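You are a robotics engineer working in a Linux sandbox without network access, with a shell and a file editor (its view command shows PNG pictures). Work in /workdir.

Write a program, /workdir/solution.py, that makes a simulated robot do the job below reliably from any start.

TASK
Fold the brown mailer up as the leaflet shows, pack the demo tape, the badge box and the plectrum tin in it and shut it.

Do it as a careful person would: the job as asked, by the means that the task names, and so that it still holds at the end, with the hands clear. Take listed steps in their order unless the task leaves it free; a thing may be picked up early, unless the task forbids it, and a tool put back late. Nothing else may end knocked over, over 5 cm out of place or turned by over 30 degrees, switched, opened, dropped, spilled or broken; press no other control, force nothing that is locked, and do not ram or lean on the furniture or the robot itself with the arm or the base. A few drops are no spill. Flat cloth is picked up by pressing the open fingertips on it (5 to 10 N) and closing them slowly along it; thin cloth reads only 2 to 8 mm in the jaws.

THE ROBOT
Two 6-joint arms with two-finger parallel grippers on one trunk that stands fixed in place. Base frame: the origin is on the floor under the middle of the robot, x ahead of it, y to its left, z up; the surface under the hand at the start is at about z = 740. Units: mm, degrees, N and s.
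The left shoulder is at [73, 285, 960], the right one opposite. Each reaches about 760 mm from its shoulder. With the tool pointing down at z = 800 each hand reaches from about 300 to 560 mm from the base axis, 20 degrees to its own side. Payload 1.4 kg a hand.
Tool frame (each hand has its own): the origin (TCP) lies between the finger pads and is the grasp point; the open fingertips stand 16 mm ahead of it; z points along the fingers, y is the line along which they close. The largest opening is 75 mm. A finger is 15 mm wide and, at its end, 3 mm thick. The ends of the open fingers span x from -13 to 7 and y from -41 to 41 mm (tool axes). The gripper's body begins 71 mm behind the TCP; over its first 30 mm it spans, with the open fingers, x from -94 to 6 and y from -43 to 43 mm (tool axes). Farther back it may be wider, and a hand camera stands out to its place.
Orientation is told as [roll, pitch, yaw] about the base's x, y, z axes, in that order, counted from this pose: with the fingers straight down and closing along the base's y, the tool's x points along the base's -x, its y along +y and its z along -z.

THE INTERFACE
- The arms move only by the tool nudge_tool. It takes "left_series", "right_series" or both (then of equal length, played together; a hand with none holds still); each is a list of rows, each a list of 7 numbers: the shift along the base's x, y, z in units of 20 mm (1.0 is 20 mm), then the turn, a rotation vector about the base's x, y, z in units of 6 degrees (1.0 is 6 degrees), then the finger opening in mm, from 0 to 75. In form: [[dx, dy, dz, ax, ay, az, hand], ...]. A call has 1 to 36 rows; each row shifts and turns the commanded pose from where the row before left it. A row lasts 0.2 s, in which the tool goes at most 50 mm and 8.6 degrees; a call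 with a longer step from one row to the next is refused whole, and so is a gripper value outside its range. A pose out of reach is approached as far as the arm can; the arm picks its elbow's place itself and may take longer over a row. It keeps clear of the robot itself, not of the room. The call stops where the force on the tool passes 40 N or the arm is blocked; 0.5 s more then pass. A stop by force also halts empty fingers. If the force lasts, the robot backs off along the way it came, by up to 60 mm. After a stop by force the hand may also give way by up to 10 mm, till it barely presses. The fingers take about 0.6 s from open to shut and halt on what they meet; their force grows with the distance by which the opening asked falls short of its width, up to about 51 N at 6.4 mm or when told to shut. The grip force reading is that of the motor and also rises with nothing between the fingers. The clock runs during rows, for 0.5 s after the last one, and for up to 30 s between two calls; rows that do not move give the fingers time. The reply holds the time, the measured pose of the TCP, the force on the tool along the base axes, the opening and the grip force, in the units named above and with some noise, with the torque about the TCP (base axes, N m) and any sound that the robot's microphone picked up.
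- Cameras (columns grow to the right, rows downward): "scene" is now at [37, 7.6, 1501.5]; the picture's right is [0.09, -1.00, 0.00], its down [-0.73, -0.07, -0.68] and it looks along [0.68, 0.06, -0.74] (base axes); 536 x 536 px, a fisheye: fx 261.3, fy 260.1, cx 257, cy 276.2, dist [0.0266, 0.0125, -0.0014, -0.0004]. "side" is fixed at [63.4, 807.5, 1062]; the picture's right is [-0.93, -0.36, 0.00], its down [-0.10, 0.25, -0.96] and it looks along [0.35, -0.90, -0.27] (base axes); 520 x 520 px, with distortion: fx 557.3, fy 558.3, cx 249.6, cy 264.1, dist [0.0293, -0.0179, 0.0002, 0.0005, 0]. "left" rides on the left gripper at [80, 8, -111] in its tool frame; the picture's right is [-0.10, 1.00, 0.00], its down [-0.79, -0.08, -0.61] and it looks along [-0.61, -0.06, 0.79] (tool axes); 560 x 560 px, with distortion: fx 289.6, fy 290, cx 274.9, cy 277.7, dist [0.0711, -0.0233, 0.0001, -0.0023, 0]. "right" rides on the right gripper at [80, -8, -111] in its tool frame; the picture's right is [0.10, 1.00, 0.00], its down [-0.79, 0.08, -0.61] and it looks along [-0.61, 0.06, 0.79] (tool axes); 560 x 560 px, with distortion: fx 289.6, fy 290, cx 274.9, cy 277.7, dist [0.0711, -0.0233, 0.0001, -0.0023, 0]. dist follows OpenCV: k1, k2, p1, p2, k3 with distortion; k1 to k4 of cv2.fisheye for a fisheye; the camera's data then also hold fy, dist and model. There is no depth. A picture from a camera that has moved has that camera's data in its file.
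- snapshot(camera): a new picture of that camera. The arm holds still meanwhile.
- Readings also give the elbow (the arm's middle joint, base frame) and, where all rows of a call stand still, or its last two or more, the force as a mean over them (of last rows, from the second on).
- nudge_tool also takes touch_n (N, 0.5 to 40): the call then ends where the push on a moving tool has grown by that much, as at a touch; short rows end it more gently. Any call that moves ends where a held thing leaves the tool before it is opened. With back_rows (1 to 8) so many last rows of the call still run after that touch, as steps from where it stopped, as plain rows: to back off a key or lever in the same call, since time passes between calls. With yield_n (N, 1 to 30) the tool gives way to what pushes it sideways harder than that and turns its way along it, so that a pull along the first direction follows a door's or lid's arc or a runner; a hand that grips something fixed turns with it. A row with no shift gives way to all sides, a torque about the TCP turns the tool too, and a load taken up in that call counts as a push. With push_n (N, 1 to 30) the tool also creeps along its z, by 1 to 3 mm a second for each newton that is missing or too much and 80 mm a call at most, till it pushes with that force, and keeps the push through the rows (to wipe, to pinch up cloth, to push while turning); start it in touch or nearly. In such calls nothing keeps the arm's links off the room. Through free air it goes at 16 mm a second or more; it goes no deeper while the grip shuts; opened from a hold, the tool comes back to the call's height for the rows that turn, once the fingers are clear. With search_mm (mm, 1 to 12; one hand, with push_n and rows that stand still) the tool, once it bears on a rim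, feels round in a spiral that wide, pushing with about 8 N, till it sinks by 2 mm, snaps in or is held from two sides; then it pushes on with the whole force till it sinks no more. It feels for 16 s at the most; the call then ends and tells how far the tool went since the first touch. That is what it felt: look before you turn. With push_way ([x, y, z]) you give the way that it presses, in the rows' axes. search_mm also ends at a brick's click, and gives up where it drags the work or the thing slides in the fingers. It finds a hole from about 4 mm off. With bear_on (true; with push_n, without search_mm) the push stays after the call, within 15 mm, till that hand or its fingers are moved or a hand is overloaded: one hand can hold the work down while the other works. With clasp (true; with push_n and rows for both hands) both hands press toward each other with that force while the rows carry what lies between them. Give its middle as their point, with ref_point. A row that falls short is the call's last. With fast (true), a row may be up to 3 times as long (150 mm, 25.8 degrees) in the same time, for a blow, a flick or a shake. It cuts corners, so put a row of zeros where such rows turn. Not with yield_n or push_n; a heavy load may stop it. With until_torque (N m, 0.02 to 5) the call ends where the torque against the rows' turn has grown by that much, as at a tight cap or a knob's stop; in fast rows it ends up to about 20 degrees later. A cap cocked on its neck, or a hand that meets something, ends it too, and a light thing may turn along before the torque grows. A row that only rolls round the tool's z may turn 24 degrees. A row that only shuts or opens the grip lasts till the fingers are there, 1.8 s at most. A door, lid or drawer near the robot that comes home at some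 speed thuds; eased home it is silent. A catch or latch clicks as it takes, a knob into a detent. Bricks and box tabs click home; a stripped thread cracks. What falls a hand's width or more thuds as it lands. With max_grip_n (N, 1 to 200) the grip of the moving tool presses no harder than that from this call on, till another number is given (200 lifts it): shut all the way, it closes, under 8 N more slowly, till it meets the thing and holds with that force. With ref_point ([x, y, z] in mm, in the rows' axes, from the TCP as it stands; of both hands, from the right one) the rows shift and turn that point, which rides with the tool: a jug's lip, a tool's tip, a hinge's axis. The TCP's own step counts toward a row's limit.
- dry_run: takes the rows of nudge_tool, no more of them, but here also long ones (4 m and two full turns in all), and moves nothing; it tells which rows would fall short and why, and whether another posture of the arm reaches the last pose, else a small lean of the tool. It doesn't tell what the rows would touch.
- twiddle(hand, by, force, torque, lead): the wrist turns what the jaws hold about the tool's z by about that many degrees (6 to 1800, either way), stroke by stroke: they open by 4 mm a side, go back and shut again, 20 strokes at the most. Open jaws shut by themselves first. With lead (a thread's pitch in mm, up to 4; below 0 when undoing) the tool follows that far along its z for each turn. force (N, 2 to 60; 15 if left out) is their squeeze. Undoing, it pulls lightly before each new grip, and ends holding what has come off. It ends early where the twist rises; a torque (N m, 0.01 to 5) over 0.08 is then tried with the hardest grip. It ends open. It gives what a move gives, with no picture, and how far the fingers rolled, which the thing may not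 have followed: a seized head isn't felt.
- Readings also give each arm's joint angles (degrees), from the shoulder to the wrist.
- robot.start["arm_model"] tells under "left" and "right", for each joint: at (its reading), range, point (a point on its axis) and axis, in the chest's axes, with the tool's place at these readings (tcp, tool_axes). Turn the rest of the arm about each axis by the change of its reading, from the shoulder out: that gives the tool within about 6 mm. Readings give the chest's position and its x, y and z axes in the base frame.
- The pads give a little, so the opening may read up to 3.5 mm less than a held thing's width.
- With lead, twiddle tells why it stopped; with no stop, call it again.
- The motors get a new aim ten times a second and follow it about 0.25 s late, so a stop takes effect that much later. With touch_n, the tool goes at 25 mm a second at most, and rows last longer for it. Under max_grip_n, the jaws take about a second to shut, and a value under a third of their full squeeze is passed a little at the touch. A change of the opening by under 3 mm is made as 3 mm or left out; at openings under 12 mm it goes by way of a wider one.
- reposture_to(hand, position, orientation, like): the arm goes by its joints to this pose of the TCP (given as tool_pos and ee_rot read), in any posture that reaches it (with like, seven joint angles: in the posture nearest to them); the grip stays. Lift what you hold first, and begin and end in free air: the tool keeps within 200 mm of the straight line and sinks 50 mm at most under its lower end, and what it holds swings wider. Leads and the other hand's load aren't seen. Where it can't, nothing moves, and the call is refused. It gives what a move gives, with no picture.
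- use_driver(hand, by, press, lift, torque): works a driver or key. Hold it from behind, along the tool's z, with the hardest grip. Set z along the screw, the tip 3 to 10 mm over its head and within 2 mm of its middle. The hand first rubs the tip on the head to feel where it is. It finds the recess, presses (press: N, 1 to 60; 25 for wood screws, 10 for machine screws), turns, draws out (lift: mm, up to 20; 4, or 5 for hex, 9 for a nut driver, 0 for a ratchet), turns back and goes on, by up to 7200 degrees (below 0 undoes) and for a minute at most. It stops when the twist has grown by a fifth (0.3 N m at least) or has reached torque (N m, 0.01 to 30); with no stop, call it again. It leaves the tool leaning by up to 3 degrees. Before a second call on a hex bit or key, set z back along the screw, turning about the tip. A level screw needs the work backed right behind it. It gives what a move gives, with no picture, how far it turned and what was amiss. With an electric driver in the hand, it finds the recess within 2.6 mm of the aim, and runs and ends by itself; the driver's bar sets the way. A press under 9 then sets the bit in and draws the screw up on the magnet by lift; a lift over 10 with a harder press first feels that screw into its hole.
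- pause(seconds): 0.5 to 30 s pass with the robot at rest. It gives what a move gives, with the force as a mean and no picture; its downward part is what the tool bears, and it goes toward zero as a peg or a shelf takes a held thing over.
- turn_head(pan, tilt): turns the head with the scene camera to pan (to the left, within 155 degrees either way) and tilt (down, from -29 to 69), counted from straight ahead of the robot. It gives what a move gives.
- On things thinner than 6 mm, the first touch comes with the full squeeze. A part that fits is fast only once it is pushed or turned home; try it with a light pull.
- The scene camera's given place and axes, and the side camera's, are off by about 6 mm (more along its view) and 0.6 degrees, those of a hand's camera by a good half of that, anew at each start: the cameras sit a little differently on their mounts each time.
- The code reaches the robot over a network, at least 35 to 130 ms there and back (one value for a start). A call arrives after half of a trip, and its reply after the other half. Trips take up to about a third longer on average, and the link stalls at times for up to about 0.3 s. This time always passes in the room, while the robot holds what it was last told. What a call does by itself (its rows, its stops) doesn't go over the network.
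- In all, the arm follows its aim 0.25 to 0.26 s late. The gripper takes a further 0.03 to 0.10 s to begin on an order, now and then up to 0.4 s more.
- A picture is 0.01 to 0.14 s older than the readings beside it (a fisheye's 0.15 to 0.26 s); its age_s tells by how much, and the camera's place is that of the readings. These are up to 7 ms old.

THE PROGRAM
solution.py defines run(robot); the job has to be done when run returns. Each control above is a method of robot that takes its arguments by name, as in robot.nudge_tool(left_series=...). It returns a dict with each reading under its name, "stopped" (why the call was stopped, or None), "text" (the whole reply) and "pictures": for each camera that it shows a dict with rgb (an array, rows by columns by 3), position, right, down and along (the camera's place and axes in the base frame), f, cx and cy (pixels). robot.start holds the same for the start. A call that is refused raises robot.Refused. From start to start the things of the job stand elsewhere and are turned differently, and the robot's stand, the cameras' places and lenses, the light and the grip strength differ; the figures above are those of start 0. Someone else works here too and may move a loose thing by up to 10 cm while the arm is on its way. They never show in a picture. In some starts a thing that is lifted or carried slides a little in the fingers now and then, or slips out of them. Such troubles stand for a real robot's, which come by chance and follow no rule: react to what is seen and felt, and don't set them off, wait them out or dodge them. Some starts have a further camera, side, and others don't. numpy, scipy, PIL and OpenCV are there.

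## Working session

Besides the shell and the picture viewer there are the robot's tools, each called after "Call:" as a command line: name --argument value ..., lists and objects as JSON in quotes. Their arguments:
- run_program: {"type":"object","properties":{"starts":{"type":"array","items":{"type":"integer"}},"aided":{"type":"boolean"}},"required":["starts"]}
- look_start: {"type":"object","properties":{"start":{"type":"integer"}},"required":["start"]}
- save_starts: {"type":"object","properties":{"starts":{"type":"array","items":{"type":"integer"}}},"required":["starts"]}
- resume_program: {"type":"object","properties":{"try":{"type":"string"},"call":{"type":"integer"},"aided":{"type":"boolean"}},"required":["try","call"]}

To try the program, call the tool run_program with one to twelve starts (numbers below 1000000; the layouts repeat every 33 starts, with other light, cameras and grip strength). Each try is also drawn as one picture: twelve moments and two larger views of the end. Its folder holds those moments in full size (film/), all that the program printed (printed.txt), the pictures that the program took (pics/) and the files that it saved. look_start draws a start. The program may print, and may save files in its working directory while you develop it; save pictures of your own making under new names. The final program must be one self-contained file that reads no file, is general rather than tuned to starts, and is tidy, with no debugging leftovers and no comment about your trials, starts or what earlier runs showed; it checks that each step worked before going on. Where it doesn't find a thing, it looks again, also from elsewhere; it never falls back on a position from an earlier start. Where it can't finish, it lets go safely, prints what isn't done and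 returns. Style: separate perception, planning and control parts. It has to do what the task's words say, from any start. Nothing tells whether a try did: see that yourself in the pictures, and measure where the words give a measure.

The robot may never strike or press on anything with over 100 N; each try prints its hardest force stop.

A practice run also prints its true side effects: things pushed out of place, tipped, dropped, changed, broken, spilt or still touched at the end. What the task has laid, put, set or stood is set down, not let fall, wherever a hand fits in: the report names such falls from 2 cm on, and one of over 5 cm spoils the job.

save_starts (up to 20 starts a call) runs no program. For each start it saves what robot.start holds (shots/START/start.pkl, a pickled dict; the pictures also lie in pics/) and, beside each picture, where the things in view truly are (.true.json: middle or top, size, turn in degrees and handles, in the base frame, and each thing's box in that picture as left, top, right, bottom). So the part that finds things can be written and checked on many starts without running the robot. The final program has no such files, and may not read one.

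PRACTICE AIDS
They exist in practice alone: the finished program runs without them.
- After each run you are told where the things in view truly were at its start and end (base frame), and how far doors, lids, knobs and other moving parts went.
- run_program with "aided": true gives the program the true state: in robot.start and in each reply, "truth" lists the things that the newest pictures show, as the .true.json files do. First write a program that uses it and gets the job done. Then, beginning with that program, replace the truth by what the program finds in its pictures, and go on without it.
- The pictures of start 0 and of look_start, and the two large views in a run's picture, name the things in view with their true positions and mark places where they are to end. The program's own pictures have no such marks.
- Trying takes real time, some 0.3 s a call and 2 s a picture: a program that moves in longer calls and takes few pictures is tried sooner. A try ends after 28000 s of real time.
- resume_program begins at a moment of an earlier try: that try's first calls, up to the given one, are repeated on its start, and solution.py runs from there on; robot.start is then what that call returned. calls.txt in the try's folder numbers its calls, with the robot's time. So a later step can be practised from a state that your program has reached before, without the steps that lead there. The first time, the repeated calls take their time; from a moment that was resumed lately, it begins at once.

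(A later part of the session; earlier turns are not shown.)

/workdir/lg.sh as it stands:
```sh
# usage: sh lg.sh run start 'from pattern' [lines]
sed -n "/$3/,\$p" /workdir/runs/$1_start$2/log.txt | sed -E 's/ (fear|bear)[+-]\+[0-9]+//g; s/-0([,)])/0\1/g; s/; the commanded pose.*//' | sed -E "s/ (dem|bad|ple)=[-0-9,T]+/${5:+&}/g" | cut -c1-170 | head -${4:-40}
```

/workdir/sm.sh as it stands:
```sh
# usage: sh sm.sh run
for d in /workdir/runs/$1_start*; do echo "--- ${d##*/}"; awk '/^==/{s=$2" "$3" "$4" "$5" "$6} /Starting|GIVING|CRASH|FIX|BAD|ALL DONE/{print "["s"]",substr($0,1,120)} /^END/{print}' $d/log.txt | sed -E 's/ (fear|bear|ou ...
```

Call:
run_program --starts '[6,7,9,10,12,13,14,15,16,17,18,19]' --aided true

```text
start 6: the program ran to its end; ended at 1087 s after 511 calls; force stops 0; side effects: none; picture: runs/086_start6/film.png
truly, at the start (base frame, mm): brown mailer middle [420.0, 97.0, 741.0], turned -114.0 degrees; demo tape middle [488.0, 415.0, 775.0], turned -113.0 degrees; brown mailer inside top [423.0, 95.0, 743.0], turned -114.0 degrees; badge box middle [318.0, -329.0, 749.0], turned -169.0 degrees; plectrum tin middle [438.0, -154.0, 748.0], turned 125.0 degrees; brown mailer right inner wall middle [334.0, -91.0, 741.0], turned to 0.0 degrees (shut 90.0, open 0.0); brown mailer right wall top middle [351.0, -56.0, 741.0], turned to 0.0 degrees (shut 90.0, open 0.0); brown mailer right outer wall middle [367.0, -19.0, 741.0], turned to -0.0 degrees (shut 90.0, open 0.0); brown mailer front wall middle [335.0, 135.0, 741.0], turned to -0.0 degrees (shut 90.0, open 0.0); brown mailer right front ear middle [290.0, 32.0, 741.0], turned to -0.0 degrees (shut 90.0, open 0.0); brown mailer right back ear middle [457.0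, -43.0, 741.0], turned to 0.0 degrees (shut 90.0, open 0.0); brown mailer left front ear middle [382.0, 237.0, 741.0], turned to -0.0 degrees (shut 90.0, open 0.0); brown mailer left outer wall middle [472.0, 213.0, 741.0], turned to -0.0 degrees (shut 90.0, open 0.0); brown mailer right lid wing middle [543.0, -76.0, 741.0], turned to 0.0 degrees (shut 90.0, open 0.0); brown mailer left wall top middle [488.0, 250.0, 741.0], turned to 0.0 degrees (shut 90.0, open 0.0); brown mailer back wall middle [504.0, 59.0, 741.0], turned to -0.0 degrees (shut 90.0, open 0.0)
truly, at the end (base frame, mm): brown mailer middle [426.0, 0.0, 741.0], turned -90.0 degrees; demo tape middle [455.0, 2.0, 778.0], turned -90.0 degrees; brown mailer inside top [430.0, 0.0, 743.0], turned -90.0 degrees; badge box middle [412.0, -30.0, 752.0], turned 179.0 degrees; plectrum tin middle [412.0, 27.0, 751.0], turned 179.0 degrees; brown mailer right wall top middle [425.0, -87.0, 815.0], turned to 88.4 degrees (shut 90.0, open 0.0); brown mailer left wall top middle [427.0, 88.0, 815.0], turned to 87.8 degrees (shut 90.0, open 0.0)
truly, parts that move: brown mailer right inner wall turns from 90 (shut) to 0 (open) degrees: 0 at the start, -0.1 to 109.7 on the way, 91 at the end; brown mailer right wall top turns from 90 (shut) to 0 (open) degrees: 0 at the start, -0.5 to 99.3 on the way, 88.4 at the end; brown mailer right outer wall turns from 90 (shut) to 0 (open) degrees: -0 at the start, -2.4 to 90.3 on the way, 89.6 at the end; brown mailer front wall turns from 90 (shut) to 0 (open) degrees: -0 at the start, -0 to 158.9 on the way, 89.3 at the end; brown mailer right front ear turns from 90 (shut) to 0 (open) degrees: -0 at the start, -70.4 to 153.4 on the way, 89.5 at the end; brown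 mailer right back ear turns from 90 (shut) to 0 (open) degrees: 0 at the start, -28.3 to 150.9 on the way, 89.5 at the end; brown mailer left front ear turns from 90 (shut) to 0 (open) degrees: -0 at the start, -70.4 to 152.4 on the way, 89.5 at the end; brown mailer left outer wall turns from 90 (shut) to 0 (open) degrees: -0 at the start, -2.2 to 90.3 on the way, 89.6 at the end

start 7: the program ran to its end; ended at 520 s after 252 calls; force stops 0; side effects: none; picture: runs/086_start7/film.png
truly, at the start (base frame, mm): brown mailer middle [419.0, 142.0, 741.0], turned -132.0 degrees; demo tape middle [341.0, 376.0, 775.0], turned -97.0 degrees; brown mailer inside top [422.0, 139.0, 743.0], turned -132.0 degrees; badge box middle [549.0, -192.0, 749.0], turned 79.0 degrees; plectrum tin middle [415.0, -286.0, 748.0], turned 51.0 degrees; brown mailer front wall middle [350.0, 204.0, 741.0], turned to 0.0 degrees (shut 90.0, open 0.0); brown mailer right inner wall middle [281.0, -12.0, 741.0], turned to 0.0 degrees (shut 90.0, open 0.0); brown mailer right wall top middle [307.0, 17.0, 741.0], turned to 0.0 degrees (shut 90.0, open 0.0); brown mailer right front ear middle [275.0, 119.0, 741.0], turned to -0.0 degrees (shut 90.0, open 0.0); brown mailer right back ear middle [412.0, -3.0, 741.0], turned to 0.0 degrees (shut 90.0, open 0.0); brown mailer left front ear middle [426.0, 287.0, 741.0], turned to -0.0 degrees (shut 90.0, open 0.0); brown mailer right outer wall middle [334.0, 47.0, 741.0], turned to -0.0 degrees (shut 90.0, open 0.0); brown mailer right lid wing middle [484.0, -60.0, 741.0], turned to 0.0 degrees (shut 90.0, open 0.0); brown mailer left outer wall middle [504.0, 237.0, 741.0], turned to -0.0 degrees (shut 90.0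, open 0.0); brown mailer back wall middle [488.0, 80.0, 741.0], turned to -0.0 degrees (shut 90.0, open 0.0); brown mailer left wall top middle [531.0, 266.0, 741.0], turned to 0.0 degrees (shut 90.0, open 0.0)
truly, at the end (base frame, mm): brown mailer middle [298.0, 119.0, 782.0], turned -90.0 degrees; demo tape middle [335.0, 469.0, 775.0], turned -45.0 degrees; brown mailer inside top [302.0, 119.0, 780.0], turned -90.0 degrees; badge box middle [534.0, -473.0, 749.0], turned -1.0 degrees; plectrum tin middle [411.0, -475.0, 748.0], turned 0.0 degrees; brown mailer left wall top middle [340.0, 255.0, 824.0], turned to 50.4 degrees (shut 90.0, open 0.0); brown mailer left inner wall middle [351.0, 220.0, 834.0], turned to 60.5 degrees (shut 90.0, open 0.0); brown mailer left front ear middle [300.0, 208.0, 829.0], turned to 87.4 degrees (shut 90.0, open 0.0); brown mailer left outer wall middle [318.0, 233.0, 801.0], turned to 51.6 degrees (shut 90.0, open 0.0); brown mailer left back ear middle [353.0, 209.0, 781.0], turned to 85.3 degrees (shut 90.0, open 0.0); brown mailer front wall middle [284.0, 119.0, 848.0], turned to 88.3 degrees (shut 90.0, open 0.0); brown mailer left lid wing middle [452.0, 227.0, 768.0], turned to -1.4 degrees (shut 90.0, open 0.0)
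truly, parts that move: brown mailer front wall turns from 90 (shut) to 0 (open) degrees: 0 at the start, 0 to 159.1 on the way, 88.3 at the end; brown mailer right inner wall turns from 90 (shut) to 0 (open) degrees: 0 at the start, -0.1 to 1 on the way, 1 at the end; brown mailer right wall top turns from 90 (shut) to 0 (open) degrees: 0 at the start, -0.5 to 1 on the way, 1 at the end; brown mailer right front ear turns from 90 (shut) to 0 (open) degrees: -0 at the start, -70.8 to 152.3 on the way, 87.5 at the end; brown mailer right back ear turns from 90 (shut) to 0 (open) degrees: 0 at the start, -27.8 to 153.1 on the way, 87.9 at the end; brown mailer left front ear turns from 90 (shut) to 0 (open) degrees: -0 at the start, -70.8 to 151.8 on the way, 87.4 at the end; brown mailer right outer wall turns from 90 (shut) to 0 (open) degrees: -0 at the start, -0.2 to 8.7 on the way, 0.6 at the end; brown mailer right lid wing turns from 90 (shut) to 0 (open) degrees: 0 at the start, -1.5 to 1.9 on the way, -1.2 at the end

start 9: the program ran to its end; ended at 967 s after 453 calls; force stops 0; side effects: none; picture: runs/086_start9/film.png
truly, at the start (base frame, mm): brown mailer middle [491.0, 159.0, 741.0], turned 178.0 degrees; demo tape middle [420.0, 445.0, 775.0], turned -78.0 degrees; brown mailer inside top [491.0, 155.0, 743.0], turned 178.0 degrees; badge box middle [504.0, -325.0, 749.0], turned 2.0 degrees; plectrum tin middle [303.0, -123.0, 748.0], turned -79.0 degrees; brown mailer right outer wall middle [363.0, 163.0, 741.0], turned to -0.0 degrees (shut 90.0, open 0.0); brown mailer right wall top middle [324.0, 165.0, 741.0], turned to 0.0 degrees (shut 90.0, open 0.0); brown mailer right inner wall middle [284.0, 166.0,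 741.0], turned to 0.0 degrees (shut 90.0, open 0.0); brown mailer right front ear middle [381.0, 254.0, 741.0], turned to -0.0 degrees (shut 90.0, open 0.0); brown mailer right back ear middle [375.0, 71.0, 741.0], turned to 0.0 degrees (shut 90.0, open 0.0); brown mailer right lid wing middle [378.0, -21.0, 741.0], turned to 0.0 degrees (shut 90.0, open 0.0); brown mailer front wall middle [494.0, 252.0, 741.0], turned to 0.0 degrees (shut 90.0, open 0.0); brown mailer tuck flap middle [482.0, -113.0, 741.0], turned to -0.0 degrees (shut 90.0, open 0.0); brown mailer back wall middle [488.0, 66.0, 741.0], turned to -0.0 degrees (shut 90.0, open 0.0); brown mailer lid middle [485.0, -25.0, 741.0], turned to -0.0 degrees (shut 90.0, open 0.0); brown mailer left front ear middle [607.0, 247.0, 741.0], turned to -0.0 degrees (shut 90.0, open 0.0)
truly, at the end (base frame, mm): brown mailer middle [420.0, -4.0, 741.0], turned -89.0 degrees; demo tape middle [449.0, -3.0, 778.0], turned -89.0 degrees; brown mailer inside top [424.0, -4.0, 743.0], turned -89.0 degrees; badge box middle [408.0, -33.0, 752.0], turned 1.0 degrees; plectrum tin middle [407.0, 28.0, 751.0], turned -179.0 degrees; brown mailer right wall top middle [422.0, -92.0, 815.0], turned to 87.7 degrees (shut 90.0, open 0.0); brown mailer left wall top middle [419.0, 84.0, 815.0], turned to 88.7 degrees (shut 90.0, open 0.0)
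truly, parts that move: brown mailer right outer wall turns from 90 (shut) to 0 (open) degrees: -0 at the start, -0.3 to 90.3 on the way, 89.6 at the end; brown mailer right wall top turns from 90 (shut) to 0 (open) degrees: 0 at the start, -0.4 to 99.5 on the way, 87.7 at the end; brown mailer right inner wall turns from 90 (shut) to 0 (open) degrees: 0 at the start, 0 to 110.9 on the way, 91.7 at the end; brown mailer right front ear turns from 90 (shut) to 0 (open) degrees: -0 at the start, -74.1 to 151.9 on the way, 89.5 at the end; brown mailer right back ear turns from 90 (shut) to 0 (open) degrees: 0 at the start, -21.6 to 151.9 on the way, 89.5 at the end; brown mailer right lid wing turns from 90 (shut) to 0 (open) degrees: 0 at the start, -1.4 to 172 on the way, 99.2 at the end; brown mailer front wall turns from 90 (shut) to 0 (open) degrees: 0 at the start, 0 to 160.1 on the way, 89.5 at the end; brown mailer tuck flap turns from 90 (shut) to 0 (open) degrees: -0 at the start, -1.1 to 112.6 on the way, 90.5 at the end

start 10: the simulator could not run this start; take another

start 12: the simulator could not run this start; take another

start 13: the simulator could not run this start; take another

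start 14: the program ran to its end; ended at 888 s after 432 calls; force stops 0; side effects: none; picture: runs/086_start14/film.png
truly, at the start (base frame, mm): brown mailer middle [441.0, -41.0, 741.0], turned 156.0 degrees; demo tape middle [320.0, 246.0, 775.0], turned -92.0 degrees; brown mailer inside top [439.0, -45.0, 743.0], turned 156.0 degrees; badge box middle [595.0, -288.0, 749.0], turned 109.0 degrees; plectrum tin middle [410.0, -418.0, 748.0], turned -73.0 degrees; brown mailer right inner wall middle [252.0, 42.0, 741.0], turned to 0.0 degrees (shut 90.0, open 0.0); brown mailer right wall top middle [288.0, 26.0, 741.0], turned to 0.0 degrees (shut 90.0, open 0.0); brown mailer right outer wall middle [324.0, 10.0, 741.0], turned to -0.0 degrees (shut 90.0, open 0.0); brown mailer lid middle [366.0, -210.0, 741.0], turned to -0.0 degrees (shut 90.0, open 0.0); brown mailer right front ear middle [375.0, 88.0, 741.0], turned to -0.0 degrees (shut 90.0, open 0.0); brown mailer tuck flap middle [331.0, -290.0, 741.0], turned to -0.0 degrees (shut 90.0, open 0.0); brown mailer right lid wing middle [269.0, -166.0, 741.0], turned to 0.0 degrees (shut 90.0, open 0.0); brown mailer right back ear middle [301.0, -80.0, 741.0], turned to 0.0 degrees (shut 90.0, open 0.0); brown mailer back wall middle [403.0, -126.0, 741.0], turned to -0.0 degrees (shut 90.0, open 0.0); brown mailer left lid wing middle [464.0, -252.0, 741.0], turned to 0.0 degrees (shut 90.0, open 0.0); brown mailer front wall middle [478.0, 44.0, 741.0], turned to 0.0 degrees (shut 90.0, open 0.0)
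truly, at the end (base frame, mm): brown mailer middle [372.0, -8.0, 770.0], turned -92.0 degrees; demo tape middle [331.0, 465.0, 775.0], turned -45.0 degrees; brown mailer inside top [376.0, -8.0, 770.0], turned -92.0 degrees; badge box middle [524.0, -476.0, 749.0], turned 0.0 degrees; plectrum tin middle [407.0, -473.0, 748.0], turned 0.0 degrees; brown mailer right inner wall middle [366.0, -214.0, 770.0], turned to -0.2 degrees (shut 90.0, open 0.0); brown mailer left inner wall middle [378.0, 199.0, 771.0], turned to -0.0 degrees (shut 90.0, open 0.0); brown mailer right wall top middle [368.0, -175.0, 770.0], turned to -0.7 degrees (shut 90.0, open 0.0); brown mailer right front ear middle [354.0, -100.0, 826.0], turned to 77.6 degrees (shut 90.0, open 0.0); brown mailer left wall top middle [377.0, 159.0, 771.0], turned to -0.5 degrees (shut 90.0, open 0.0); brown mailer left front ear middle [359.0, 81.0, 826.0], turned to 87.8 degrees (shut 90.0, open 0.0); brown mailer right outer wall middle [369.0, -135.0, 770.0], turned to 0.0 degrees (shut 90.0, open 0.0); brown mailer left outer wall middle [376.0, 120.0, 770.0], turned to 0.5 degrees (shut 90.0, open 0.0)
truly, parts that move: brown mailer right inner wall turns from 90 (shut) to 0 (open) degrees: 0 at the start, -0.2 to 0.5 on the way, -0.2 at the end; brown mailer right wall top turns from 90 (shut) to 0 (open) degrees: 0 at the start, -0.7 to 0 on the way, -0.7 at the end; brown mailer right outer wall turns from 90 (shut) to 0 (open) degrees: -0 at the start, -0.1 to 3 on the way, 0 at the end; brown mailer lid turns from 90 (shut) to 0 (open) degrees: -0 at the start, -90.1 to 7.4 on the way, -45.5 at the end; brown mailer right front ear turns from 90 (shut) to 0 (open) degrees: -0 at the start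, -73.6 to 152.9 on the way, 77.6 at the end; brown mailer tuck flap turns from 90 (shut) to 0 (open) degrees: -0 at the start, -0 to -0 on the way, 0 at the end; brown mailer right lid wing turns from 90 (shut) to 0 (open) degrees: 0 at the start, -1.5 to 1.4 on the way, -1.2 at the end; brown mailer right back ear turns from 90 (shut) to 0 (open) degrees: 0 at the start, -27.8 to 150.9 on the way, 86.4 at the end

start 15: the simulator could not run this start; take another

start 16: the program ran to its end; ended at 989 s after 452 calls; force stops 1, the hardest at 40 N; side effects: none; picture: runs/086_start16/film.png
truly, at the start (base frame, mm): brown mailer middle [477.0, 11.0, 741.0], turned -143.0 degrees; demo tape middle [419.0, 324.0, 775.0], turned -64.0 degrees; brown mailer inside top [480.0, 7.0, 743.0], turned -143.0 degrees; badge box middle [328.0, -456.0, 749.0], turned -21.0 degrees; plectrum tin middle [347.0, -257.0, 748.0], turned 55.0 degrees; brown mailer right front ear middle [332.0, 16.0, 741.0], turned to -0.0 degrees (shut 90.0, open 0.0); brown mailer front wall middle [421.0, 85.0, 741.0], turned to 0.0 degrees (shut 90.0, open 0.0); brown mailer right inner wall middle [313.0, -114.0, 741.0], turned to 0.0 degrees (shut 90.0, open 0.0); brown mailer right wall top middle [344.0, -90.0, 741.0], turned to 0.0 degrees (shut 90.0, open 0.0); brown mailer right outer wall middle [376.0, -66.0, 741.0], turned to -0.0 degrees (shut 90.0, open 0.0); brown mailer right back ear middle [443.0, -130.0, 741.0], turned to 0.0 degrees (shut 90.0, open 0.0); brown mailer left front ear middle [512.0, 152.0, 741.0], turned to -0.0 degrees (shut 90.0, open 0.0); brown mailer right lid wing middle [503.0, -200.0, 741.0], turned to 0.0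 degrees (shut 90.0, open 0.0); brown mailer left outer wall middle [579.0, 88.0, 741.0], turned to -0.0 degrees (shut 90.0, open 0.0); brown mailer back wall middle [534.0, -64.0, 741.0], turned to -0.0 degrees (shut 90.0, open 0.0); brown mailer left wall top middle [611.0, 112.0, 741.0], turned to 0.0 degrees (shut 90.0, open 0.0)
truly, at the end (base frame, mm): brown mailer middle [425.0, 5.0, 741.0], turned -89.0 degrees; demo tape middle [454.0, 8.0, 778.0], turned -89.0 degrees; brown mailer inside top [429.0, 6.0, 743.0], turned -89.0 degrees; badge box middle [409.0, -27.0, 752.0], turned 1.0 degrees; plectrum tin middle [413.0, 33.0, 751.0], turned 1.0 degrees; brown mailer left wall top middle [424.0, 93.0, 814.0], turned to 90.8 degrees (shut 90.0, open 0.0); brown mailer right wall top middle [426.0, -82.0, 815.0], turned to 88.5 degrees (shut 90.0, open 0.0)
truly, parts that move: brown mailer right front ear turns from 90 (shut) to 0 (open) degrees: -0 at the start, -71.8 to 153 on the way, 89.5 at the end; brown mailer front wall turns from 90 (shut) to 0 (open) degrees: 0 at the start, 0 to 159.4 on the way, 89.3 at the end; brown mailer right inner wall turns from 90 (shut) to 0 (open) degrees: 0 at the start, -0.1 to 111.3 on the way, 90.9 at the end; brown mailer right wall top turns from 90 (shut) to 0 (open) degrees: 0 at the start, -0.4 to 99.2 on the way, 88.5 at the end; brown mailer right outer wall turns from 90 (shut) to 0 (open) degrees: -0 at the start, -0.8 to 90.3 on the way, 89.6 at the end; brown mailer right back ear turns from 90 (shut) to 0 (open) degrees: 0 at the start, -27.1 to 150.9 on the way, 89.5 at the end; brown mailer left front ear turns from 90 (shut) to 0 (open) degrees: -0 at the start, -71.8 to 151.9 on the way, 89.5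 at the end; brown mailer right lid wing turns from 90 (shut) to 0 (open) degrees: 0 at the start, -1.1 to 170.2 on the way, 98.8 at the end

start 17: the simulator could not run this start; take another

start 18: the program ran to its end; ended at 974 s after 450 calls; force stops 0; side effects: none; picture: runs/086_start18/film.png
truly, at the start (base frame, mm): brown mailer middle [469.0, 50.0, 741.0], turned -23.0 degrees; demo tape middle [420.0, 395.0, 775.0], turned -78.0 degrees; brown mailer inside top [471.0, 54.0, 743.0], turned -23.0 degrees; badge box middle [347.0, -252.0, 749.0], turned -80.0 degrees; plectrum tin middle [527.0, -235.0, 748.0], turned 46.0 degrees; brown mailer left back ear middle [402.0, 179.0, 741.0], turned to 0.0 degrees (shut 90.0, open 0.0); brown mailer left lid wing middle [444.0, 261.0, 741.0], turned to 0.0 degrees (shut 90.0, open 0.0); brown mailer left outer wall middle [352.0, 101.0, 741.0], turned to -0.0 degrees (shut 90.0, open 0.0); brown mailer left wall top middle [315.0, 117.0, 741.0], turned to 0.0 degrees (shut 90.0, open 0.0); brown mailer left front ear middle [329.0, 11.0, 741.0], turned to -0.0 degrees (shut 90.0, open 0.0); brown mailer left inner wall middle [279.0, 132.0, 741.0], turned to 0.0 degrees (shut 90.0, open 0.0); brown mailer front wall middle [432.0, -35.0, 741.0], turned to 0.0 degrees (shut 90.0, open 0.0); brown mailer back wall middle [506.0, 136.0, 741.0], turned to -0.0 degrees (shut 90.0, open 0.0); brown mailer lid middle [542.0, 220.0, 741.0], turned to -0.0 degrees (shut 90.0, open 0.0); brown mailer tuck flap middle [577.0, 300.0, 741.0], turned to -0.0 degrees (shut 90.0, open 0.0); brown mailer right front ear middle [536.0, -79.0, 741.0], turned to -0.0 degrees (shut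 90.0, open 0.0)
truly, at the end (base frame, mm): brown mailer middle [426.0, 2.0, 741.0], turned -90.0 degrees; demo tape middle [454.0, 4.0, 778.0], turned -90.0 degrees; brown mailer inside top [430.0, 2.0, 743.0], turned -90.0 degrees; badge box middle [412.0, -27.0, 752.0], turned 0.0 degrees; plectrum tin middle [411.0, 30.0, 751.0], turned 0.0 degrees; brown mailer left wall top middle [425.0, 90.0, 814.0], turned to 92.8 degrees (shut 90.0, open 0.0); brown mailer right wall top middle [426.0, -86.0, 815.0], turned to 88.9 degrees (shut 90.0, open 0.0)
truly, parts that move: brown mailer left back ear turns from 90 (shut) to 0 (open) degrees: 0 at the start, -29.4 to 151.5 on the way, 89.5 at the end; brown mailer left lid wing turns from 90 (shut) to 0 (open) degrees: 0 at the start, -1.5 to 158.1 on the way, 90.5 at the end; brown mailer left outer wall turns from 90 (shut) to 0 (open) degrees: -0 at the start, -2.3 to 90.3 on the way, 89.6 at the end; brown mailer left wall top turns from 90 (shut) to 0 (open) degrees: 0 at the start, -0.5 to 99.2 on the way, 92.8 at the end; brown mailer left front ear turns from 90 (shut) to 0 (open) degrees: -0 at the start, -73.3 to 152.8 on the way, 89.5 at the end; brown mailer left inner wall turns from 90 (shut) to 0 (open) degrees: 0 at the start, -0.1 to 105.6 on the way, 86.6 at the end; brown mailer front wall turns from 90 (shut) to 0 (open) degrees: 0 at the start, 0 to 159.9 on the way, 89.4 at the end; brown mailer back wall turns from 90 (shut) to 0 (open) degrees: -0 at the start, -0 to 148.9 on the way, 90.2 at the end

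start 19: the simulator could not run this start; take another
```

```bash
cd /workdir; sh sm.sh 086
```

```text
--- 086_start10
[59 make room for it] Starting over: the plectrum tin is not where it was.
[59 make room for it] Starting over: the plectrum tin is not where it was.
--- 086_start12
--- 086_start13
[59 make room for it] Starting over: stopped in row 6 (right hand): the held thing left the tool
--- 086_start14
[214 roll the left wall] 223 SURVEY 319/909=0.35 0.6s d (21,-0,0) front+15 BAD 
[214 roll the left wall] 225 SURVEY 142/324=0.44 0.3s d (38,-0,0) front+15 back+7 BAD 
[214 roll the left wall] 234 SURVEY 339/943=0.36 0.6s d (18,-3,-0) front+14 back+16 lid+6 BAD 
[214 roll the left wall] 236 SURVEY 140/323=0.43 0.3s d (35,-2,-0) front+15 back+11 BAD 
[214 roll the left wall] 245 SURVEY 342/931=0.37 0.6s d (19,-3,1) front+12 back+13 BAD 
[214 roll the left wall] 247 SURVEY 146/324=0.45 0.2s d (34,-2,0) front+15 back+13 BAD 
[214 roll the left wall] 256 SURVEY 344/910=0.38 0.7s d (17,-3,1) front+16 back+17 fear++13 BAD 
[214 roll the left wall] 258 SURVEY 148/324=0.46 0.3s d (29,-2,1) front+15 back+17 fear++13 BAD 
[214 roll the left wall] 267 SURVEY 366/942=0.39 0.6s d (16,-1,0) front+11 back+24 lid+9 fear++13 BAD 
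[214 roll the left wall] 269 SURVEY 157/324=0.48 0.3s d (28,-2,1) front+15 back+19 fear++13 BAD 
[214 roll the left wall] 278 SURVEY 359/937=0.38 0.7s d (16,-3,0) front+13 back+24 lid+8 fear++13 BAD 
[214 roll the left wall] 280 SURVEY 161/323=0.50 0.3s d (30,-2,-0) front+16 back+21 fear++13 BAD 
[214 roll the left wall] Starting over: it did not work in 6 attempts.
[214 roll the left wall] 284 SURVEY 354/921=0.38 0.9s d (16,-2,0) front+16 back-2 fear++13 outer-+2 top-+8 inner-+8 BAD 
[214 roll the left wall] 286 SURVEY 154/321=0.48 0.2s d (30,-2,-0) front+16 back+26 fear++13 outer--4 top-+4 inner-+2 BAD 
[214 roll the left wall] 295 SURVEY 361/936=0.39 0.7s d (16,-2,-0) front+12 back+25 fear++13 BAD 
[214 roll the left wall] 297 SURVEY 157/321=0.49 0.3s d (30,-2,-0) front+16 back+26 fear++13 BAD 
[214 roll the left wall] 306 SURVEY 350/928=0.38 0.7s d (17,-2,-0) front+14 back+25 fear++13 BAD 
[214 roll the left wall] 308 SURVEY 156/321=0.49 0.3s d (30,-2,-0) front+16 back+28 fear++13 BAD 
[214 roll the left wall] 317 SURVEY 351/920=0.38 0.7s d (17,-0,-0) front+16 back+26 fear++13 BAD 
[214 roll the left wall] 319 SURVEY 152/321=0.47 0.3s d (30,0,-0) front+16 back+29 fear++13 BAD 
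[214 roll the left wall] 328 SURVEY 348/935=0.37 0.7s d (17,-3,-0) front+14 back+26 fear++13 BAD 
[214 roll the left wall] 330 SURVEY 156/318=0.49 0.3s d (31,-2,-0) front+16 back+29 fear++13 BAD 
[214 roll the left wall] 339 SURVEY 351/934=0.38 0.7s d (17,-1,0) front+12 back+27 fear++13 BAD 
[214 roll the left wall] 341 SURVEY 151/318=0.47 0.3s d (32,-2,-0) front+16 back+30 fear++13 BAD 
[214 roll the left wall] 350 SURVEY 341/916=0.37 0.6s d (18,-1,0) front+16 back+26 fear++13 BAD 
[214 roll the left wall] 352 SURVEY 156/319=0.49 0.3s d (31,-1,0) front+16 back+30 fear++13 BAD 
[214 roll the left wall] Starting over: it did not work in 6 attempts.
[214 roll the left wall] 356 SURVEY 352/922=0.38 0.9s d (17,-1,1) front+16 back-3 fear++13 outer-+0 top-+11 inner-+11 BAD 
[214 roll the left wall] 358 SURVEY 157/321=0.49 0.4s d (31,-1,0) front+16 back+29 fear++13 outer--5 top-+5 inner-+4 BAD 
[214 roll the left wall] 367 SURVEY 349/937=0.37 0.7s d (17,-2,0) front+13 back+25 fear++13 BAD 
[214 roll the left wall] 369 SURVEY 152/319=0.48 0.3s d (31,-1,-0) front+16 back+29 fear++13 BAD 
[214 roll the left wall] 378 SURVEY 356/942=0.38 0.7s d (17,-2,0) front+12 back+25 fear++13 BAD 
[214 roll the left wall] 380 SURVEY 158/318=0.50 0.3s d (31,-2,0) front+16 back+30 fear++13 BAD 
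[214 roll the left wall] 389 SURVEY 343/933=0.37 0.7s d (17,-1,0) front+12 back+27 fear++13 BAD 
[214 roll the left wall] 391 SURVEY 151/319=0.47 0.3s d (32,-2,-0) front+16 back+31 fear++13 BAD 
[214 roll the left wall] 400 SURVEY 337/917=0.37 0.6s d (17,-3,0) front+16 back+27 fear++13 BAD 
[214 roll the left wall] 402 SURVEY 157/319=0.49 0.3s d (30,-2,0) front+16 back+30 fear++13 BAD 
[214 roll the left wall] 411 SURVEY 344/936=0.37 0.7s d (17,0,-0) front+12 back+27 fear++13 BAD 
[214 roll the left wall] 413 SURVEY 156/319=0.49 0.3s d (31,-2,-0) front+16 back+30 fear++13 BAD 
[214 roll the left wall] 422 SURVEY 334/917=0.36 0.7s d (18,-1,0) front+17 back+27 fear++13 BAD 
[214 roll the left wall] 424 SURVEY 155/319=0.49 0.3s d (31,-1,0) front+16 back+30 fear++13 BAD 
[214 roll the left wall] Starting over: it did not work in 6 attempts.
[214 roll the left wall] 428 SURVEY 353/918=0.38 0.8s d (17,-0,1) front+17 back-2 fear++13 outer--1 top-+17 inner-+6 BAD 
[214 roll the left wall] 430 SURVEY 155/321=0.48 0.3s d (31,-1,0) front+17 back+29 fear++13 outer--7 top-+8 inner-+5 BAD 
[214 roll the left wall] GIVING UP roll the left wall it did not work in 3 attempts
END front=75 back=62 lid=-46 fear+=78 bear+=86 top+=-1 wing+=-1 fear-=88 bear-=86 wing-=-1 @=372,-8,-92 T30 dem=331,465,775,-45 bad=524,-476,749,0 ple=407,-473,748,0 sim 887 real 2125
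--- 086_start15
--- 086_start16
[95 fold the front wall] Starting over: stopped in row 11 (left hand): the force on the tool passed its limit at 40 N (the readings are from afte
[274 pack the badge box] Starting over: the badge box is not where it was.
[425 shut the lid sim] ALL DONE
END front=89 back=90 lid=89 flap=91 top+=88 inner+=91 wing+=99 top-=91 inner-=89 wing-=91 @=425,5,-89 dem=454,8,778,-89 bad=409,-27,752,1 ple=413,33,751,1 sim 988 real 2343
--- 086_start17
--- 086_start18
[423 shut the lid sim] ALL DONE
END front=89 back=90 lid=89 flap=90 top+=89 inner+=90 wing+=100 top-=93 inner-=87 wing-=90 @=426,2,-90 dem=454,4,778,-90 bad=412,-27,752,0 ple=411,30,751,0 sim 974 real 2441
--- 086_start19
--- 086_start6
[484 shut the lid sim] ALL DONE
END front=89 back=91 lid=89 flap=91 top+=88 inner+=91 wing+=100 top-=88 inner-=92 wing-=92 @=426,0,-90 dem=455,2,778,-90 bad=412,-30,752,179 ple=412,27,751,179 sim 1087 real 2522
--- 086_start7
[223 roll the left wall] 248 SURVEY 55/638=0.09 2.3s d (-55,-54,27) back-15 outer-+4 top--50 inner--60 BAD 
[223 roll the left wall] 250 SURVEY 37/310=0.12 1.0s d (-36,-50,26) back+17 outer--10 top--51 inner--61 BAD 
[223 roll the left wall] GIVING UP roll the left wall the mailer cannot be made out
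END front=88 back=78 lid=-46 fear+=88 bear+=88 outer+=1 top+=1 inner+=1 wing+=-1 fear-=87 bear-=85 outer-=52 top-=50 inner-=60 wing-=-1 @=298,119,-90 T45 dem=335,469,775,-45 bad=534,-473,749,-1 ple=411,-475,748,0 sim 519 real 1470
--- 086_start9
[324 pack the demo tape] Starting over: the demo tape is not where it was.
[426 shut the lid sim] ALL DONE
END front=90 back=91 lid=89 flap=90 top+=88 inner+=92 wing+=99 top-=89 inner-=91 wing-=97 @=420,-4,-89 dem=449,-3,778,-89 bad=408,-33,752,1 ple=407,28,751,-179 sim 967 real 2314
```

```bash
cd /workdir && free -m | head -2; for s in 10 12 13 15 17 19; do echo "-- $s: $(tail -1 runs/086_start$s/log.txt | cut -c1-100) | $(grep '==' runs/086_start$s/log.txt | tail -1)"; done; sh lg.sh 086 14 '== .* fold the back' 62 | cut -c1-150
```

```text
               total        used        free      shared  buff/cache   available
Mem:            3984         354        3644          13         214        3629
-- 10: 73 ITEM plectrum tin scene (-1,-2,-3)  | == 59 make room for it sim 77 real 162
-- 12: 68 looks r(-205,387,42) F(3,-0,-0) e(4,0,1) r(-0,0,0) w75.0   | == 59 make room for it sim 86 real 173
-- 13: 82 width r(-96,-295,7) F(-1,0,0) e(-0,2,2) r(0,-0,-0) w63.6   | == 59 make room for it sim 93 real 178
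-- 15: 59 ITEM plectrum tin scene (13,10,-1)  | == 0 find the mailer sim 0 real 0
-- 17: 66 looks l(-30,-333,119) F(0,0,1) e(-0,-3,-2) r(-0,-0,0) w75.1   | == 59 make room for it sim 86 real 175
-- 19: 3 ITEM plectrum tin scene (1,3,-3)  | == 0 find the mailer sim 0 real 0
== 136 fold the back wall sim 245 real 1024
137 pinch l(23,-52,51) F(0,0,0) e(2,0,3) r(0,0,0) w49.9  
138 pinch l(23,-52,50) F(0,0,0) e(2,1,3) r(0,0,0) w2.5 front=93 @=383,92,-179 
139 approach l(13,-55,76) F(2,-1,0) e(-1,3,6) r(1,1,0) w2.5 r(103,247,115) F(1,1,1) e(1,1,0) r(0,0,0) w75.0 front=94 outer-=8 @=413,88,-159 T11 
140 scoop r(103,204,11) F(0,0,0) e(0,1,0) r(0,0,0) w75.0  
141 set_down l(25,-53,111) F(-1,-1,-2) e(1,2,3) r(0,0,0) w50.3 front=91 back=1 lid=1 outer-=0 @=410,90,-158 T6 
142 hold l(6,-21,6) F(1,1,3) e(2,0,5) r(0,0,0) w0.0 back=2 @=410,90,-158 T5 
143 hold l(8,-24,0) F(-1,1,18) e(4,-3,-1) r(-1,0,0) w0.0 front=87 back=8 lid=5 wing+=1 @=410,91,-158 
145 GLANCE 127/253=0.50 0.2s d (5,0,0) front+6 back-8  
146 take r(106,159,98) F(2,1,2) e(-2,0,3) r(-1,1,0) w2.0 back=41 lid=7 wing+=0 
147 fold r(106,145,111) F(1,3,-2) e(-2,4,-1) r(0,1,-1) w2.1 back=51 lid=0 wing+=1 bear-=1 
148 fold r(108,125,122) F(2,7,1) e(-1,8,-1) r(1,1,-1) w2.1 back=66 lid=-13 
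149 fold r(108,98,126) F(4,6,6) e(0,4,3) r(0,1,0) w2.1 back=90 lid=-40 wing+=0 
150 fold r(109,77,120) F(3,3,6) e(0,1,1) r(0,1,1) w2.1 back=110 lid=-61 wing+=-1 
151 fold r(111,67,110) F(0,-1,10) e(2,4,-2) r(1,0,0) w2.1 back=121 lid=-73 
152 lift_off l(7,-19,109) F(0,-1,-1) e(2,2,1) r(0,0,0) w0.0 back=122 lid=-74 wing+=-2 wing-=1 
153 attempt l(-21,-145,238) F(0,0,0) e(1,1,0) r(0,0,0) w0.0  
154 overfold r(109,64,98) F(-1,0,7) e(0,3,-1) r(1,0,0) w2.1 back=131 lid=-90 wing+=-1 @=410,92,-158 
155 overfold r(112,33,107) F(1,1,8) e(2,4,-1) r(1,-1,0) w2.1 back=139 lid=-75 bear+=-5 wing+=0 @=410,93,-157 
156 overfold r(113,15,107) F(4,2,16) e(3,3,1) r(1,-1,0) w2.1 back=144 lid=-66 bear+=-12 wing+=1 
158 ease r(108,117,114) F(0,1,4) e(-3,0,1) r(0,0,0) w2.1 back=87 lid=-50 bear+=-11 wing+=0 @=412,92,-158 
159 let_go r(140,157,144) F(-1,1,-1) e(-5,1,1) r(0,1,0) w50.5 back=77 
160 pose_both bear-=-11 top-=1 
163 SURVEY 772/853=0.91 0.2s d (-2,-2,0) back-2 lid+2  
== 163 turn the right ears in sim 303 real 1139
164 drag l(-31,-311,361) F(0,1,1) e(3,2,2) r(0,0,0) w0.0  
165 pinch r(3,-55,49) F(3,2,-1) e(0,0,1) r(0,0,0) w50.5  
166 pinch r(1,-57,50) F(1,1,0) e(-2,-1,2) r(0,0,0) w2.5 front=88 back=76 @=412,91,-158 
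167 track r(1,-61,49) F(-1,0,0) e(-1,3,1) r(1,0,0) w2.5 front=86 back=72 lid=-48 @=371,-3,-90 T1 
168 let_go r(23,-64,104) F(0,1,-1) e(0,3,0) r(0,0,0) w50.0 @=371,-3,-90 
169 pose_both inner-=1 
172 SURVEY 750/891=0.84 0.1s d (0,-1,0)  
173 attempt l(-197,-23,3) F(0,1,2) e(2,-1,2) r(0,0,0) w0.0 top-=0 inner-=0 
174 attempt l(-198,-23,1) F(0,1,16) e(1,-2,0) r(0,0,0) w0.0  
176 GLANCE 506/595=0.85 0.1s d (0,0,0)  
177 approach r(115,-77,51) F(0,-1,1) e(2,2,0) r(0,-1,0) w40.0  
178 take r(124,-45,48) F(0,-3,0) e(4,-3,-1) r(-1,-1,0) w2.0 front=90 fear+=17 @=366,-3,-91 
179 fold r(57,-39,48) F(-2,1,1) e(-2,-3,-1) r(-1,1,0) w2.0 fear+=153 inner-=1 
181 ease r(85,-20,48) F(-2,2,0) e(0,-1,-1) r(0,0,1) w2.0 fear+=97 
182 leave r(86,-19,120) F(-1,0,-1) e(1,0,0) r(0,0,0) w30.0 back=71 fear+=89 top-=-1 
183 approach r(121,86,49) F(0,0,0) e(4,1,2) r(0,0,0) w40.0 back=59 bear+=-8 wing+=-2 top-=0 
184 take r(121,49,54) F(1,-1,2) e(2,-1,5) r(-1,0,0) w2.0 bear+=14 wing+=-1 bear-=-10 inner-=0 @=369,-3,-90 
185 fold r(60,41,55) F(3,-1,2) e(2,-2,6) r(-1,0,0) w2.0 back=89 lid=-46 bear+=151 
187 ease r(88,25,54) F(0,-1,3) e(3,-2,6) r(0,0,0) w1.9 bear+=94 
188 leave r(85,27,118) F(1,2,-1) e(1,0,0) r(0,0,0) w29.9 back=78 bear+=87 
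189 lift_off l(-196,-21,110) F(0,0,-2) e(3,-2,1) r(0,0,0) w0.0  
193 SURVEY 848/908=0.93 0.4s d (0,0,0)  
== 193 turn the left ears in sim 384 real 1295
194 attempt r(202,-21,2) F(1,0,3) e(2,0,1) r(0,0,0) w0.0  
195 attempt r(203,-22,1) F(0,0,13) e(3,-1,0) r(0,0,0) w0.0  
197 GLANCE 547/581=0.94 0.1s d (0,-1,0)  
198 approach l(-109,-77,52) F(0,0,0) e(2,-1,0) r(0,0,0) w40.0  
199 take l(-119,-46,49) F(0,-1,0) e(-1,-5,0) r(-1,1,0) w2.0 fear-=17 @=363,-3,-89 
200 fold l(-57,-41,49) F(1,1,0) e(1,-5,0) r(-1,0,0) w2.0 front=89 back=76 fear-=153 @=363,-3,-89 T1 
202 ease l(-83,-22,49) F(1,0,0) e(0,-4,-1) r(-1,0,0) w2.0 front=90 fear-=97 @=363,-3,-89 
203 leave l(-81,-19,121) F(0,0,-1) e(3,0,1) r(0,0,0) w30.0 fear-=88 
204 approach l(-112,89,56) F(-1,0,3) e(5,8,7) r(1,0,0) w40.0 back=56 lid=-50 bear-=-8 wing-=-6 
205 take l(-114,50,54) F(-1,1,2) e(3,2,5) r(0,0,0) w2.0 back=90 bear-=14 wing-=-1 @=369,-3,-90 
206 fold l(-62,43,54) F(-4,-2,0) e(-4,2,5) r(0,1,0) w1.9 front=89 lid=-45 bear-=152 
208 ease l(-84,28,53) F(0,1,2) e(-1,4,5) r(1,1,0) w1.9 bear-=96 
209 leave l(-83,26,119) F(-1,-1,-1) e(0,1,1) r(0,0,0) w29.9 back=78 bear-=87 
210 lift_off r(201,-19,110) F(1,-1,-1) e(1,1,1) r(0,0,0) w0.0  
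```

```bash
cd /workdir && sh lg.sh 086 7 '== .* roll the left' 30 | cut -c1-170; grep -h "SURVEY" runs/086_start*/log.txt | head -0; for s in 6 7 9 14 16 18; do grep -B3 "== .* turn the right" runs/086_start$s/log.txt | head -0; awk '/== .* fold the back/{f=1} /== .* turn the right/{f=0} f' runs/086_start$s/log.txt | grep -o "back=[0-9]*\|lid=-[0-9]*" | tr '\n' ' '; echo; done
```

```text
== 223 roll the left wall sim 459 real 1373
224 pinch r(88,39,51) F(0,0,1) e(1,0,-3) r(0,0,0) w40.0  
225 pinch r(87,38,51) F(0,0,0) e(0,-1,-3) r(0,0,0) w2.2 bear+=90 @=377,-2,-90 
226 approach r(93,30,46) F(-1,1,1) e(0,0,-3) r(0,0,0) w1.9 l(-275,-9,78) F(0,0,1) e(2,-3,-2) r(0,0,0) w0.0 back=88 outer+=9 @=377,-3,-90 T9 
227 scoop l(-218,-6,14) F(-1,1,-1) e(1,0,0) r(0,0,0) w0.0  
228 set_down r(87,27,45) F(2,0,11) e(2,-2,-5) r(-1,0,-1) w2.2 bear+=91 outer+=1 outer-=9 top-=5 inner-=5 @=377,-4,-90 
230 GLANCE 239/282=0.85 0.1s d (-1,0,0) outer--9  
231 fold l(-84,19,124) F(1,2,0) e(1,-3,0) r(-1,0,-1) w55.5 back=89 fear-=90 bear-=90 outer-=90 top-=7 inner-=6 @=377,-4,-90 T1 
232 fold l(-50,21,93) F(-2,-1,2) e(-4,0,-4) r(0,1,1) w55.5 back=88 top-=58 inner-=13 @=377,-4,-90 
233 fold l(-57,23,36) F(0,0,3) e(-1,2,1) r(0,1,0) w35.3 top-=100 inner-=48 
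234 squeeze l(-80,24,30) F(-1,-1,5) e(-1,3,6) r(1,1,0) w25.7 inner-=61 
235 squeeze l(-89,24,33) F(2,3,-2) e(1,3,-1) r(0,0,1) w8.4 back=89 bear+=92 outer+=0 top-=69 inner-=111 @=377,-6,-90 
236 push_home l(-88,23,33) F(1,-1,4) e(1,2,5) r(0,0,0) w8.4 bear+=91 
237 push_home l(-89,22,30) F(0,-8,22) e(1,1,12) r(1,0,0) w8.4 top-=70 inner-=110 
238 push_home l(-90,18,23) F(-1,-10,29) e(-1,-3,6) r(0,1,0) w8.4  
239 push_home l(-89,25,33) F(-1,-2,1) e(0,4,5) r(1,0,0) w8.4 top-=71 @=377,-6,-90 T1 
240 let_go r(84,3,102) F(1,0,-1) e(1,0,-2) r(0,0,0) w35.0 bear+=88 top-=70 
241 push_home l(-88,22,29) F(-1,-8,20) e(2,5,11) r(2,0,0) w8.4 @=381,-7,-90 
242 push_home l(-90,18,23) F(-1,-8,28) e(0,1,6) r(1,1,0) w8.7 top-=71 inner-=109 
243 leave l(-72,26,93) F(0,0,-2) e(-3,-1,-2) r(0,1,0) w29.8 back=83 outer+=2 fear-=89 bear-=89 outer-=89 top-=73 inner-=82 @=371,4,-90 T15 
244 attempt l(-120,83,238) F(1,-1,0) e(1,0,-1) r(0,0,0) w29.4 outer+=1 top+=1 inner+=1 fear-=87 bear-=85 outer-=52 top-=50 inner-=60 @=298,119,-90 T45 
245 pose_both back=78 lid=-46 
248 SURVEY 55/638=0.09 2.3s d (-55,-54,27) back-15 outer-+4 top--50 inner--60 BAD 
249 pose_both l(-281,32,364) F(-1,2,0) e(-1,-1,6) r(1,0,0) w29.4 r(521,32,362) F(0,1,0) e(1,-1,4) r(1,0,0) w35.0  
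250 SURVEY 37/310=0.12 1.0s d (-36,-50,26) back+17 outer--10 top--51 inner--61 BAD 
GIVING UP roll the left wall the mailer cannot be made out
END front=88 back=78 lid=-46 fear+=88 bear+=88 outer+=1 top+=1 inner+=1 wing+=-1 fear-=87 bear-=85 outer-=52 top-=50 inner-=60 wing-=-1 @=298,119,-90 T45 sim 519 real 147
back=1 back=4 back=6 back=39 back=50 back=64 lid=-12 back=92 lid=-43 back=110 lid=-63 back=124 lid=-77 back=125 lid=-78 back=126 lid=-79 back=132 lid=-92 back=140 lid=-76 back=144 lid=-69 back=86 lid=-50 back=78 
back=1 back=4 back=7 back=40 back=51 back=64 lid=-11 back=92 lid=-42 back=109 lid=-61 back=124 lid=-76 back=125 lid=-77 back=126 lid=-78 back=132 lid=-93 back=139 lid=-76 back=144 lid=-68 back=84 lid=-47 back=78 
back=1 back=3 back=8 back=42 back=51 back=64 lid=-12 back=94 lid=-44 back=109 lid=-61 back=123 lid=-75 back=124 lid=-76 back=131 lid=-91 back=138 lid=-74 back=142 lid=-66 back=88 lid=-51 back=76 lid=-48 
back=1 back=2 back=8 back=41 back=51 back=66 lid=-13 back=90 lid=-40 back=110 lid=-61 back=121 lid=-73 back=122 lid=-74 back=131 lid=-90 back=139 lid=-75 back=144 lid=-66 back=87 lid=-50 back=77 
back=1 back=2 back=7 back=40 back=50 back=65 lid=-13 back=92 lid=-42 back=111 lid=-63 back=124 lid=-77 back=125 lid=-78 back=132 lid=-92 back=139 lid=-76 back=143 lid=-68 back=87 lid=-51 back=77 lid=-50 
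back=1 back=4 back=6 back=38 back=50 back=66 lid=-14 back=96 lid=-47 back=113 lid=-65 back=128 lid=-81 lid=-82 back=129 back=134 lid=-95 back=140 lid=-77 back=144 lid=-69 back=84 lid=-46 back=78 lid=-47 
```

```bash
cd /workdir && sh lg.sh 086 14 '^210 lift_off' 14 | cut -c1-170; for r in 086_start6 086_start9 086_start16 086_start18 079_start0 079_start8; do echo "-- $r"; awk '/== .* roll the left/{f=1} /== .* pack the badge/{f=0} f' runs/$r/log.txt | grep -E "squeeze|push_home|leave" | sed -E 's/ (dem|bad|ple)=[-0-9,T]+//g; s/-0([,)])/0\1/g; s/ r\([-0-9,]+\) w/ w/; s/ (fear|bear)[+-]=[0-9]+//g; s/ @=[-0-9,]+//' | cut -c1-120 | head -6; done
```

```text
210 lift_off r(201,-19,110) F(1,-1,-1) e(1,1,1) r(0,0,0) w0.0  
214 SURVEY 872/928=0.94 0.2s d (0,0,0)  
== 214 roll the left wall sim 444 real 1406
215 drag r(404,-42,360) F(0,0,-1) e(1,2,1) r(0,0,1) w0.0  
216 pinch l(3,-59,47) F(0,0,1) e(2,-3,-1) r(0,0,0) w49.9  
217 pinch l(4,-56,48) F(-1,-2,0) e(2,-2,0) r(0,0,0) w2.4 @=366,-2,-91 
218 track l(3,-58,48) F(-2,-2,0) e(0,-4,0) r(-1,0,-1) w2.4 front=87 back=76 @=376,-2,-90 T1 
219 let_go l(5,-42,107) F(-2,-1,-1) e(3,0,-1) r(0,0,0) w50.0 front=74 back=71 @=361,-2,-89 T36 
220 pose_both front=75 @=360,-1,-90 T37 
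223 SURVEY 319/909=0.35 0.6s d (21,0,0) front+15 BAD 
225 SURVEY 142/324=0.44 0.3s d (38,0,0) front+15 back+7 BAD 
226 drag r(405,-34,361) F(0,1,1) e(1,0,2) r(0,0,0) w0.0  
227 pinch l(3,-27,50) F(0,0,1) e(2,-3,2) r(-1,0,0) w50.0 back=69 @=366,-1,-91 T24 
228 pinch l(3,-51,49) F(-1,-1,0) e(2,-2,1) r(-1,0,0) w2.0 front=68 back=67 lid=-46 fear+=88 @=391,-1,-91 T23 
-- 086_start6
312 squeeze l(-79,21,29) F(-1,-3,7) e(1,3,5) w25.6 top-=99 inner-=61 
313 squeeze l(-88,22,32) F(1,3,-3) e(2,3,-2) w8.4 back=89 outer+=0 top-=70 inner-=111 
314 push_home l(-87,22,31) F(-1,-1,5) e(2,3,3) w9.2 back=88 inner-=110 
315 push_home l(-87,20,21) F(0,-3,14) e(3,1,3) w9.4 top-=82 inner-=98 heard: click, click
316 push_home l(-88,15,13) F(1,-3,25) e(1,-4,-4) w9.4 top-=90 inner-=90 
317 leave l(-82,21,95) F(0,2,-1) e(-2,2,0) w29.5 inner-=89 
-- 086_start9
244 squeeze l(-80,19,30) F(0,-1,3) e(-1,1,6) w26.4 inner-=61 
245 squeeze l(-88,20,33) F(3,2,-4) e(0,0,-1) w8.4 outer+=0 top-=73 inner-=107 
246 push_home l(-88,20,32) F(-1,-1,3) e(0,-1,4) w9.1  
247 push_home l(-88,19,23) F(0,-3,15) e(0,-1,5) w9.4 top-=83 inner-=97 heard: click, click
248 push_home l(-90,16,19) F(0,-2,25) e(-1,-4,2) w9.4 top-=90 inner-=90 
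249 leave l(-76,23,101) F(-1,0,-2) e(3,2,6) w29.5 back=89 T1 
-- 086_start16
241 squeeze l(-80,19,30) F(0,1,4) e(-1,-1,6) w25.9 top-=99 inner-=62 
242 squeeze l(-89,19,33) F(4,3,-6) e(0,-3,-1) w8.4 outer+=0 top-=74 inner-=106 
243 push_home l(-88,19,32) F(0,-1,4) e(0,-3,4) w9.1  
244 push_home l(-89,19,24) F(0,-3,15) e(0,-4,6) w9.4 top-=83 inner-=98 heard: click, click
245 push_home l(-91,15,19) F(0,-5,26) e(-2,-7,2) w9.4 top-=86 inner-=94 
246 leave l(-80,18,98) F(-1,0,-1) e(-2,-4,3) w29.5 top-=87 inner-=92 
-- 086_start18
252 squeeze l(-78,21,27) F(0,1,3) e(1,2,3) w26.1 top-=98 inner-=63 
253 squeeze l(-86,20,31) F(3,3,-5) e(2,-2,-3) w8.6 top-=75 inner-=106 
254 push_home l(-87,20,30) F(0,-2,3) e(2,-2,2) w9.4 top-=76 inner-=105 
255 push_home l(-87,21,23) F(0,-4,18) e(1,-1,5) w9.4 top-=86 inner-=94 heard: click, click
256 push_home l(-90,17,17) F(-1,-4,27) e(-2,-5,0) w9.4 top-=90 inner-=90 
257 leave l(-81,21,94) F(0,1,-1) e(-3,-1,-1) w29.6 outer+=0 
-- 079_start0
217 squeeze l(-80,23,30) F(-1,-1,4) e(0,3,6) w25.5 inner-=62 
218 squeeze l(-89,24,33) F(2,1,-4) e(1,2,-1) w8.5 top-=78 inner-=102 
219 push_home l(-87,23,32) F(-1,-1,5) e(2,1,4) w9.2 back=89 
220 push_home l(-88,22,21) F(-1,-3,17) e(2,0,3) w9.5 top-=85 inner-=95 heard: click, click
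221 push_home l(-90,17,15) F(1,-4,26) e(-1,-5,-2) w9.5 top-=90 inner-=90 
222 leave l(-79,24,96) F(0,0,-1) e(0,3,1) w29.5 outer+=0 inner-=89 
-- 079_start8
253 squeeze l(-80,22,31) F(0,-1,3) e(-1,3,7) w25.2 outer-=90 top-=99 inner-=62 
254 squeeze l(-88,22,33) F(3,2,-3) e(1,3,-1) w8.4 back=87 outer+=0 top-=70 inner-=110 
255 push_home l(-87,22,32) F(0,-1,4) e(2,2,4) w9.0  
256 push_home l(-87,20,22) F(-1,-1,16) e(2,0,4) w9.3 top-=83 inner-=97 heard: click, click
257 push_home l(-90,16,15) F(-1,-3,25) e(-1,-4,-2) w9.3 top-=90 inner-=90 
258 leave l(-82,20,97) F(0,1,-2) e(-3,0,2) w29.7  
```

```bash
cd /workdir && sed -n 164,169p runs/086_start14/calls.txt; sed -n 215,221p runs/086_start14/calls.txt; ls runs/086_start14/pics | sed -n 1,400p | grep -E "^(21|22)" | tr '\n' ' '
```

```text
164 307.1 s nudge_tool
165 312.5 s nudge_tool
166 313.9 s nudge_tool
167 318.2 s nudge_tool
168 320.7 s nudge_tool
169 324.9 s nudge_tool
215 448.0 s nudge_tool
216 453.4 s nudge_tool
217 454.7 s nudge_tool
218 456.2 s nudge_tool
219 458.8 s nudge_tool
220 464.1 s nudge_tool
221 464.4 s snapshot
222_scene.json 222_scene.png 223_left.json 223_left.png 224_right.json 224_right.png 227_scene.json 227_scene.png 228_left.json 228_left.png 
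```

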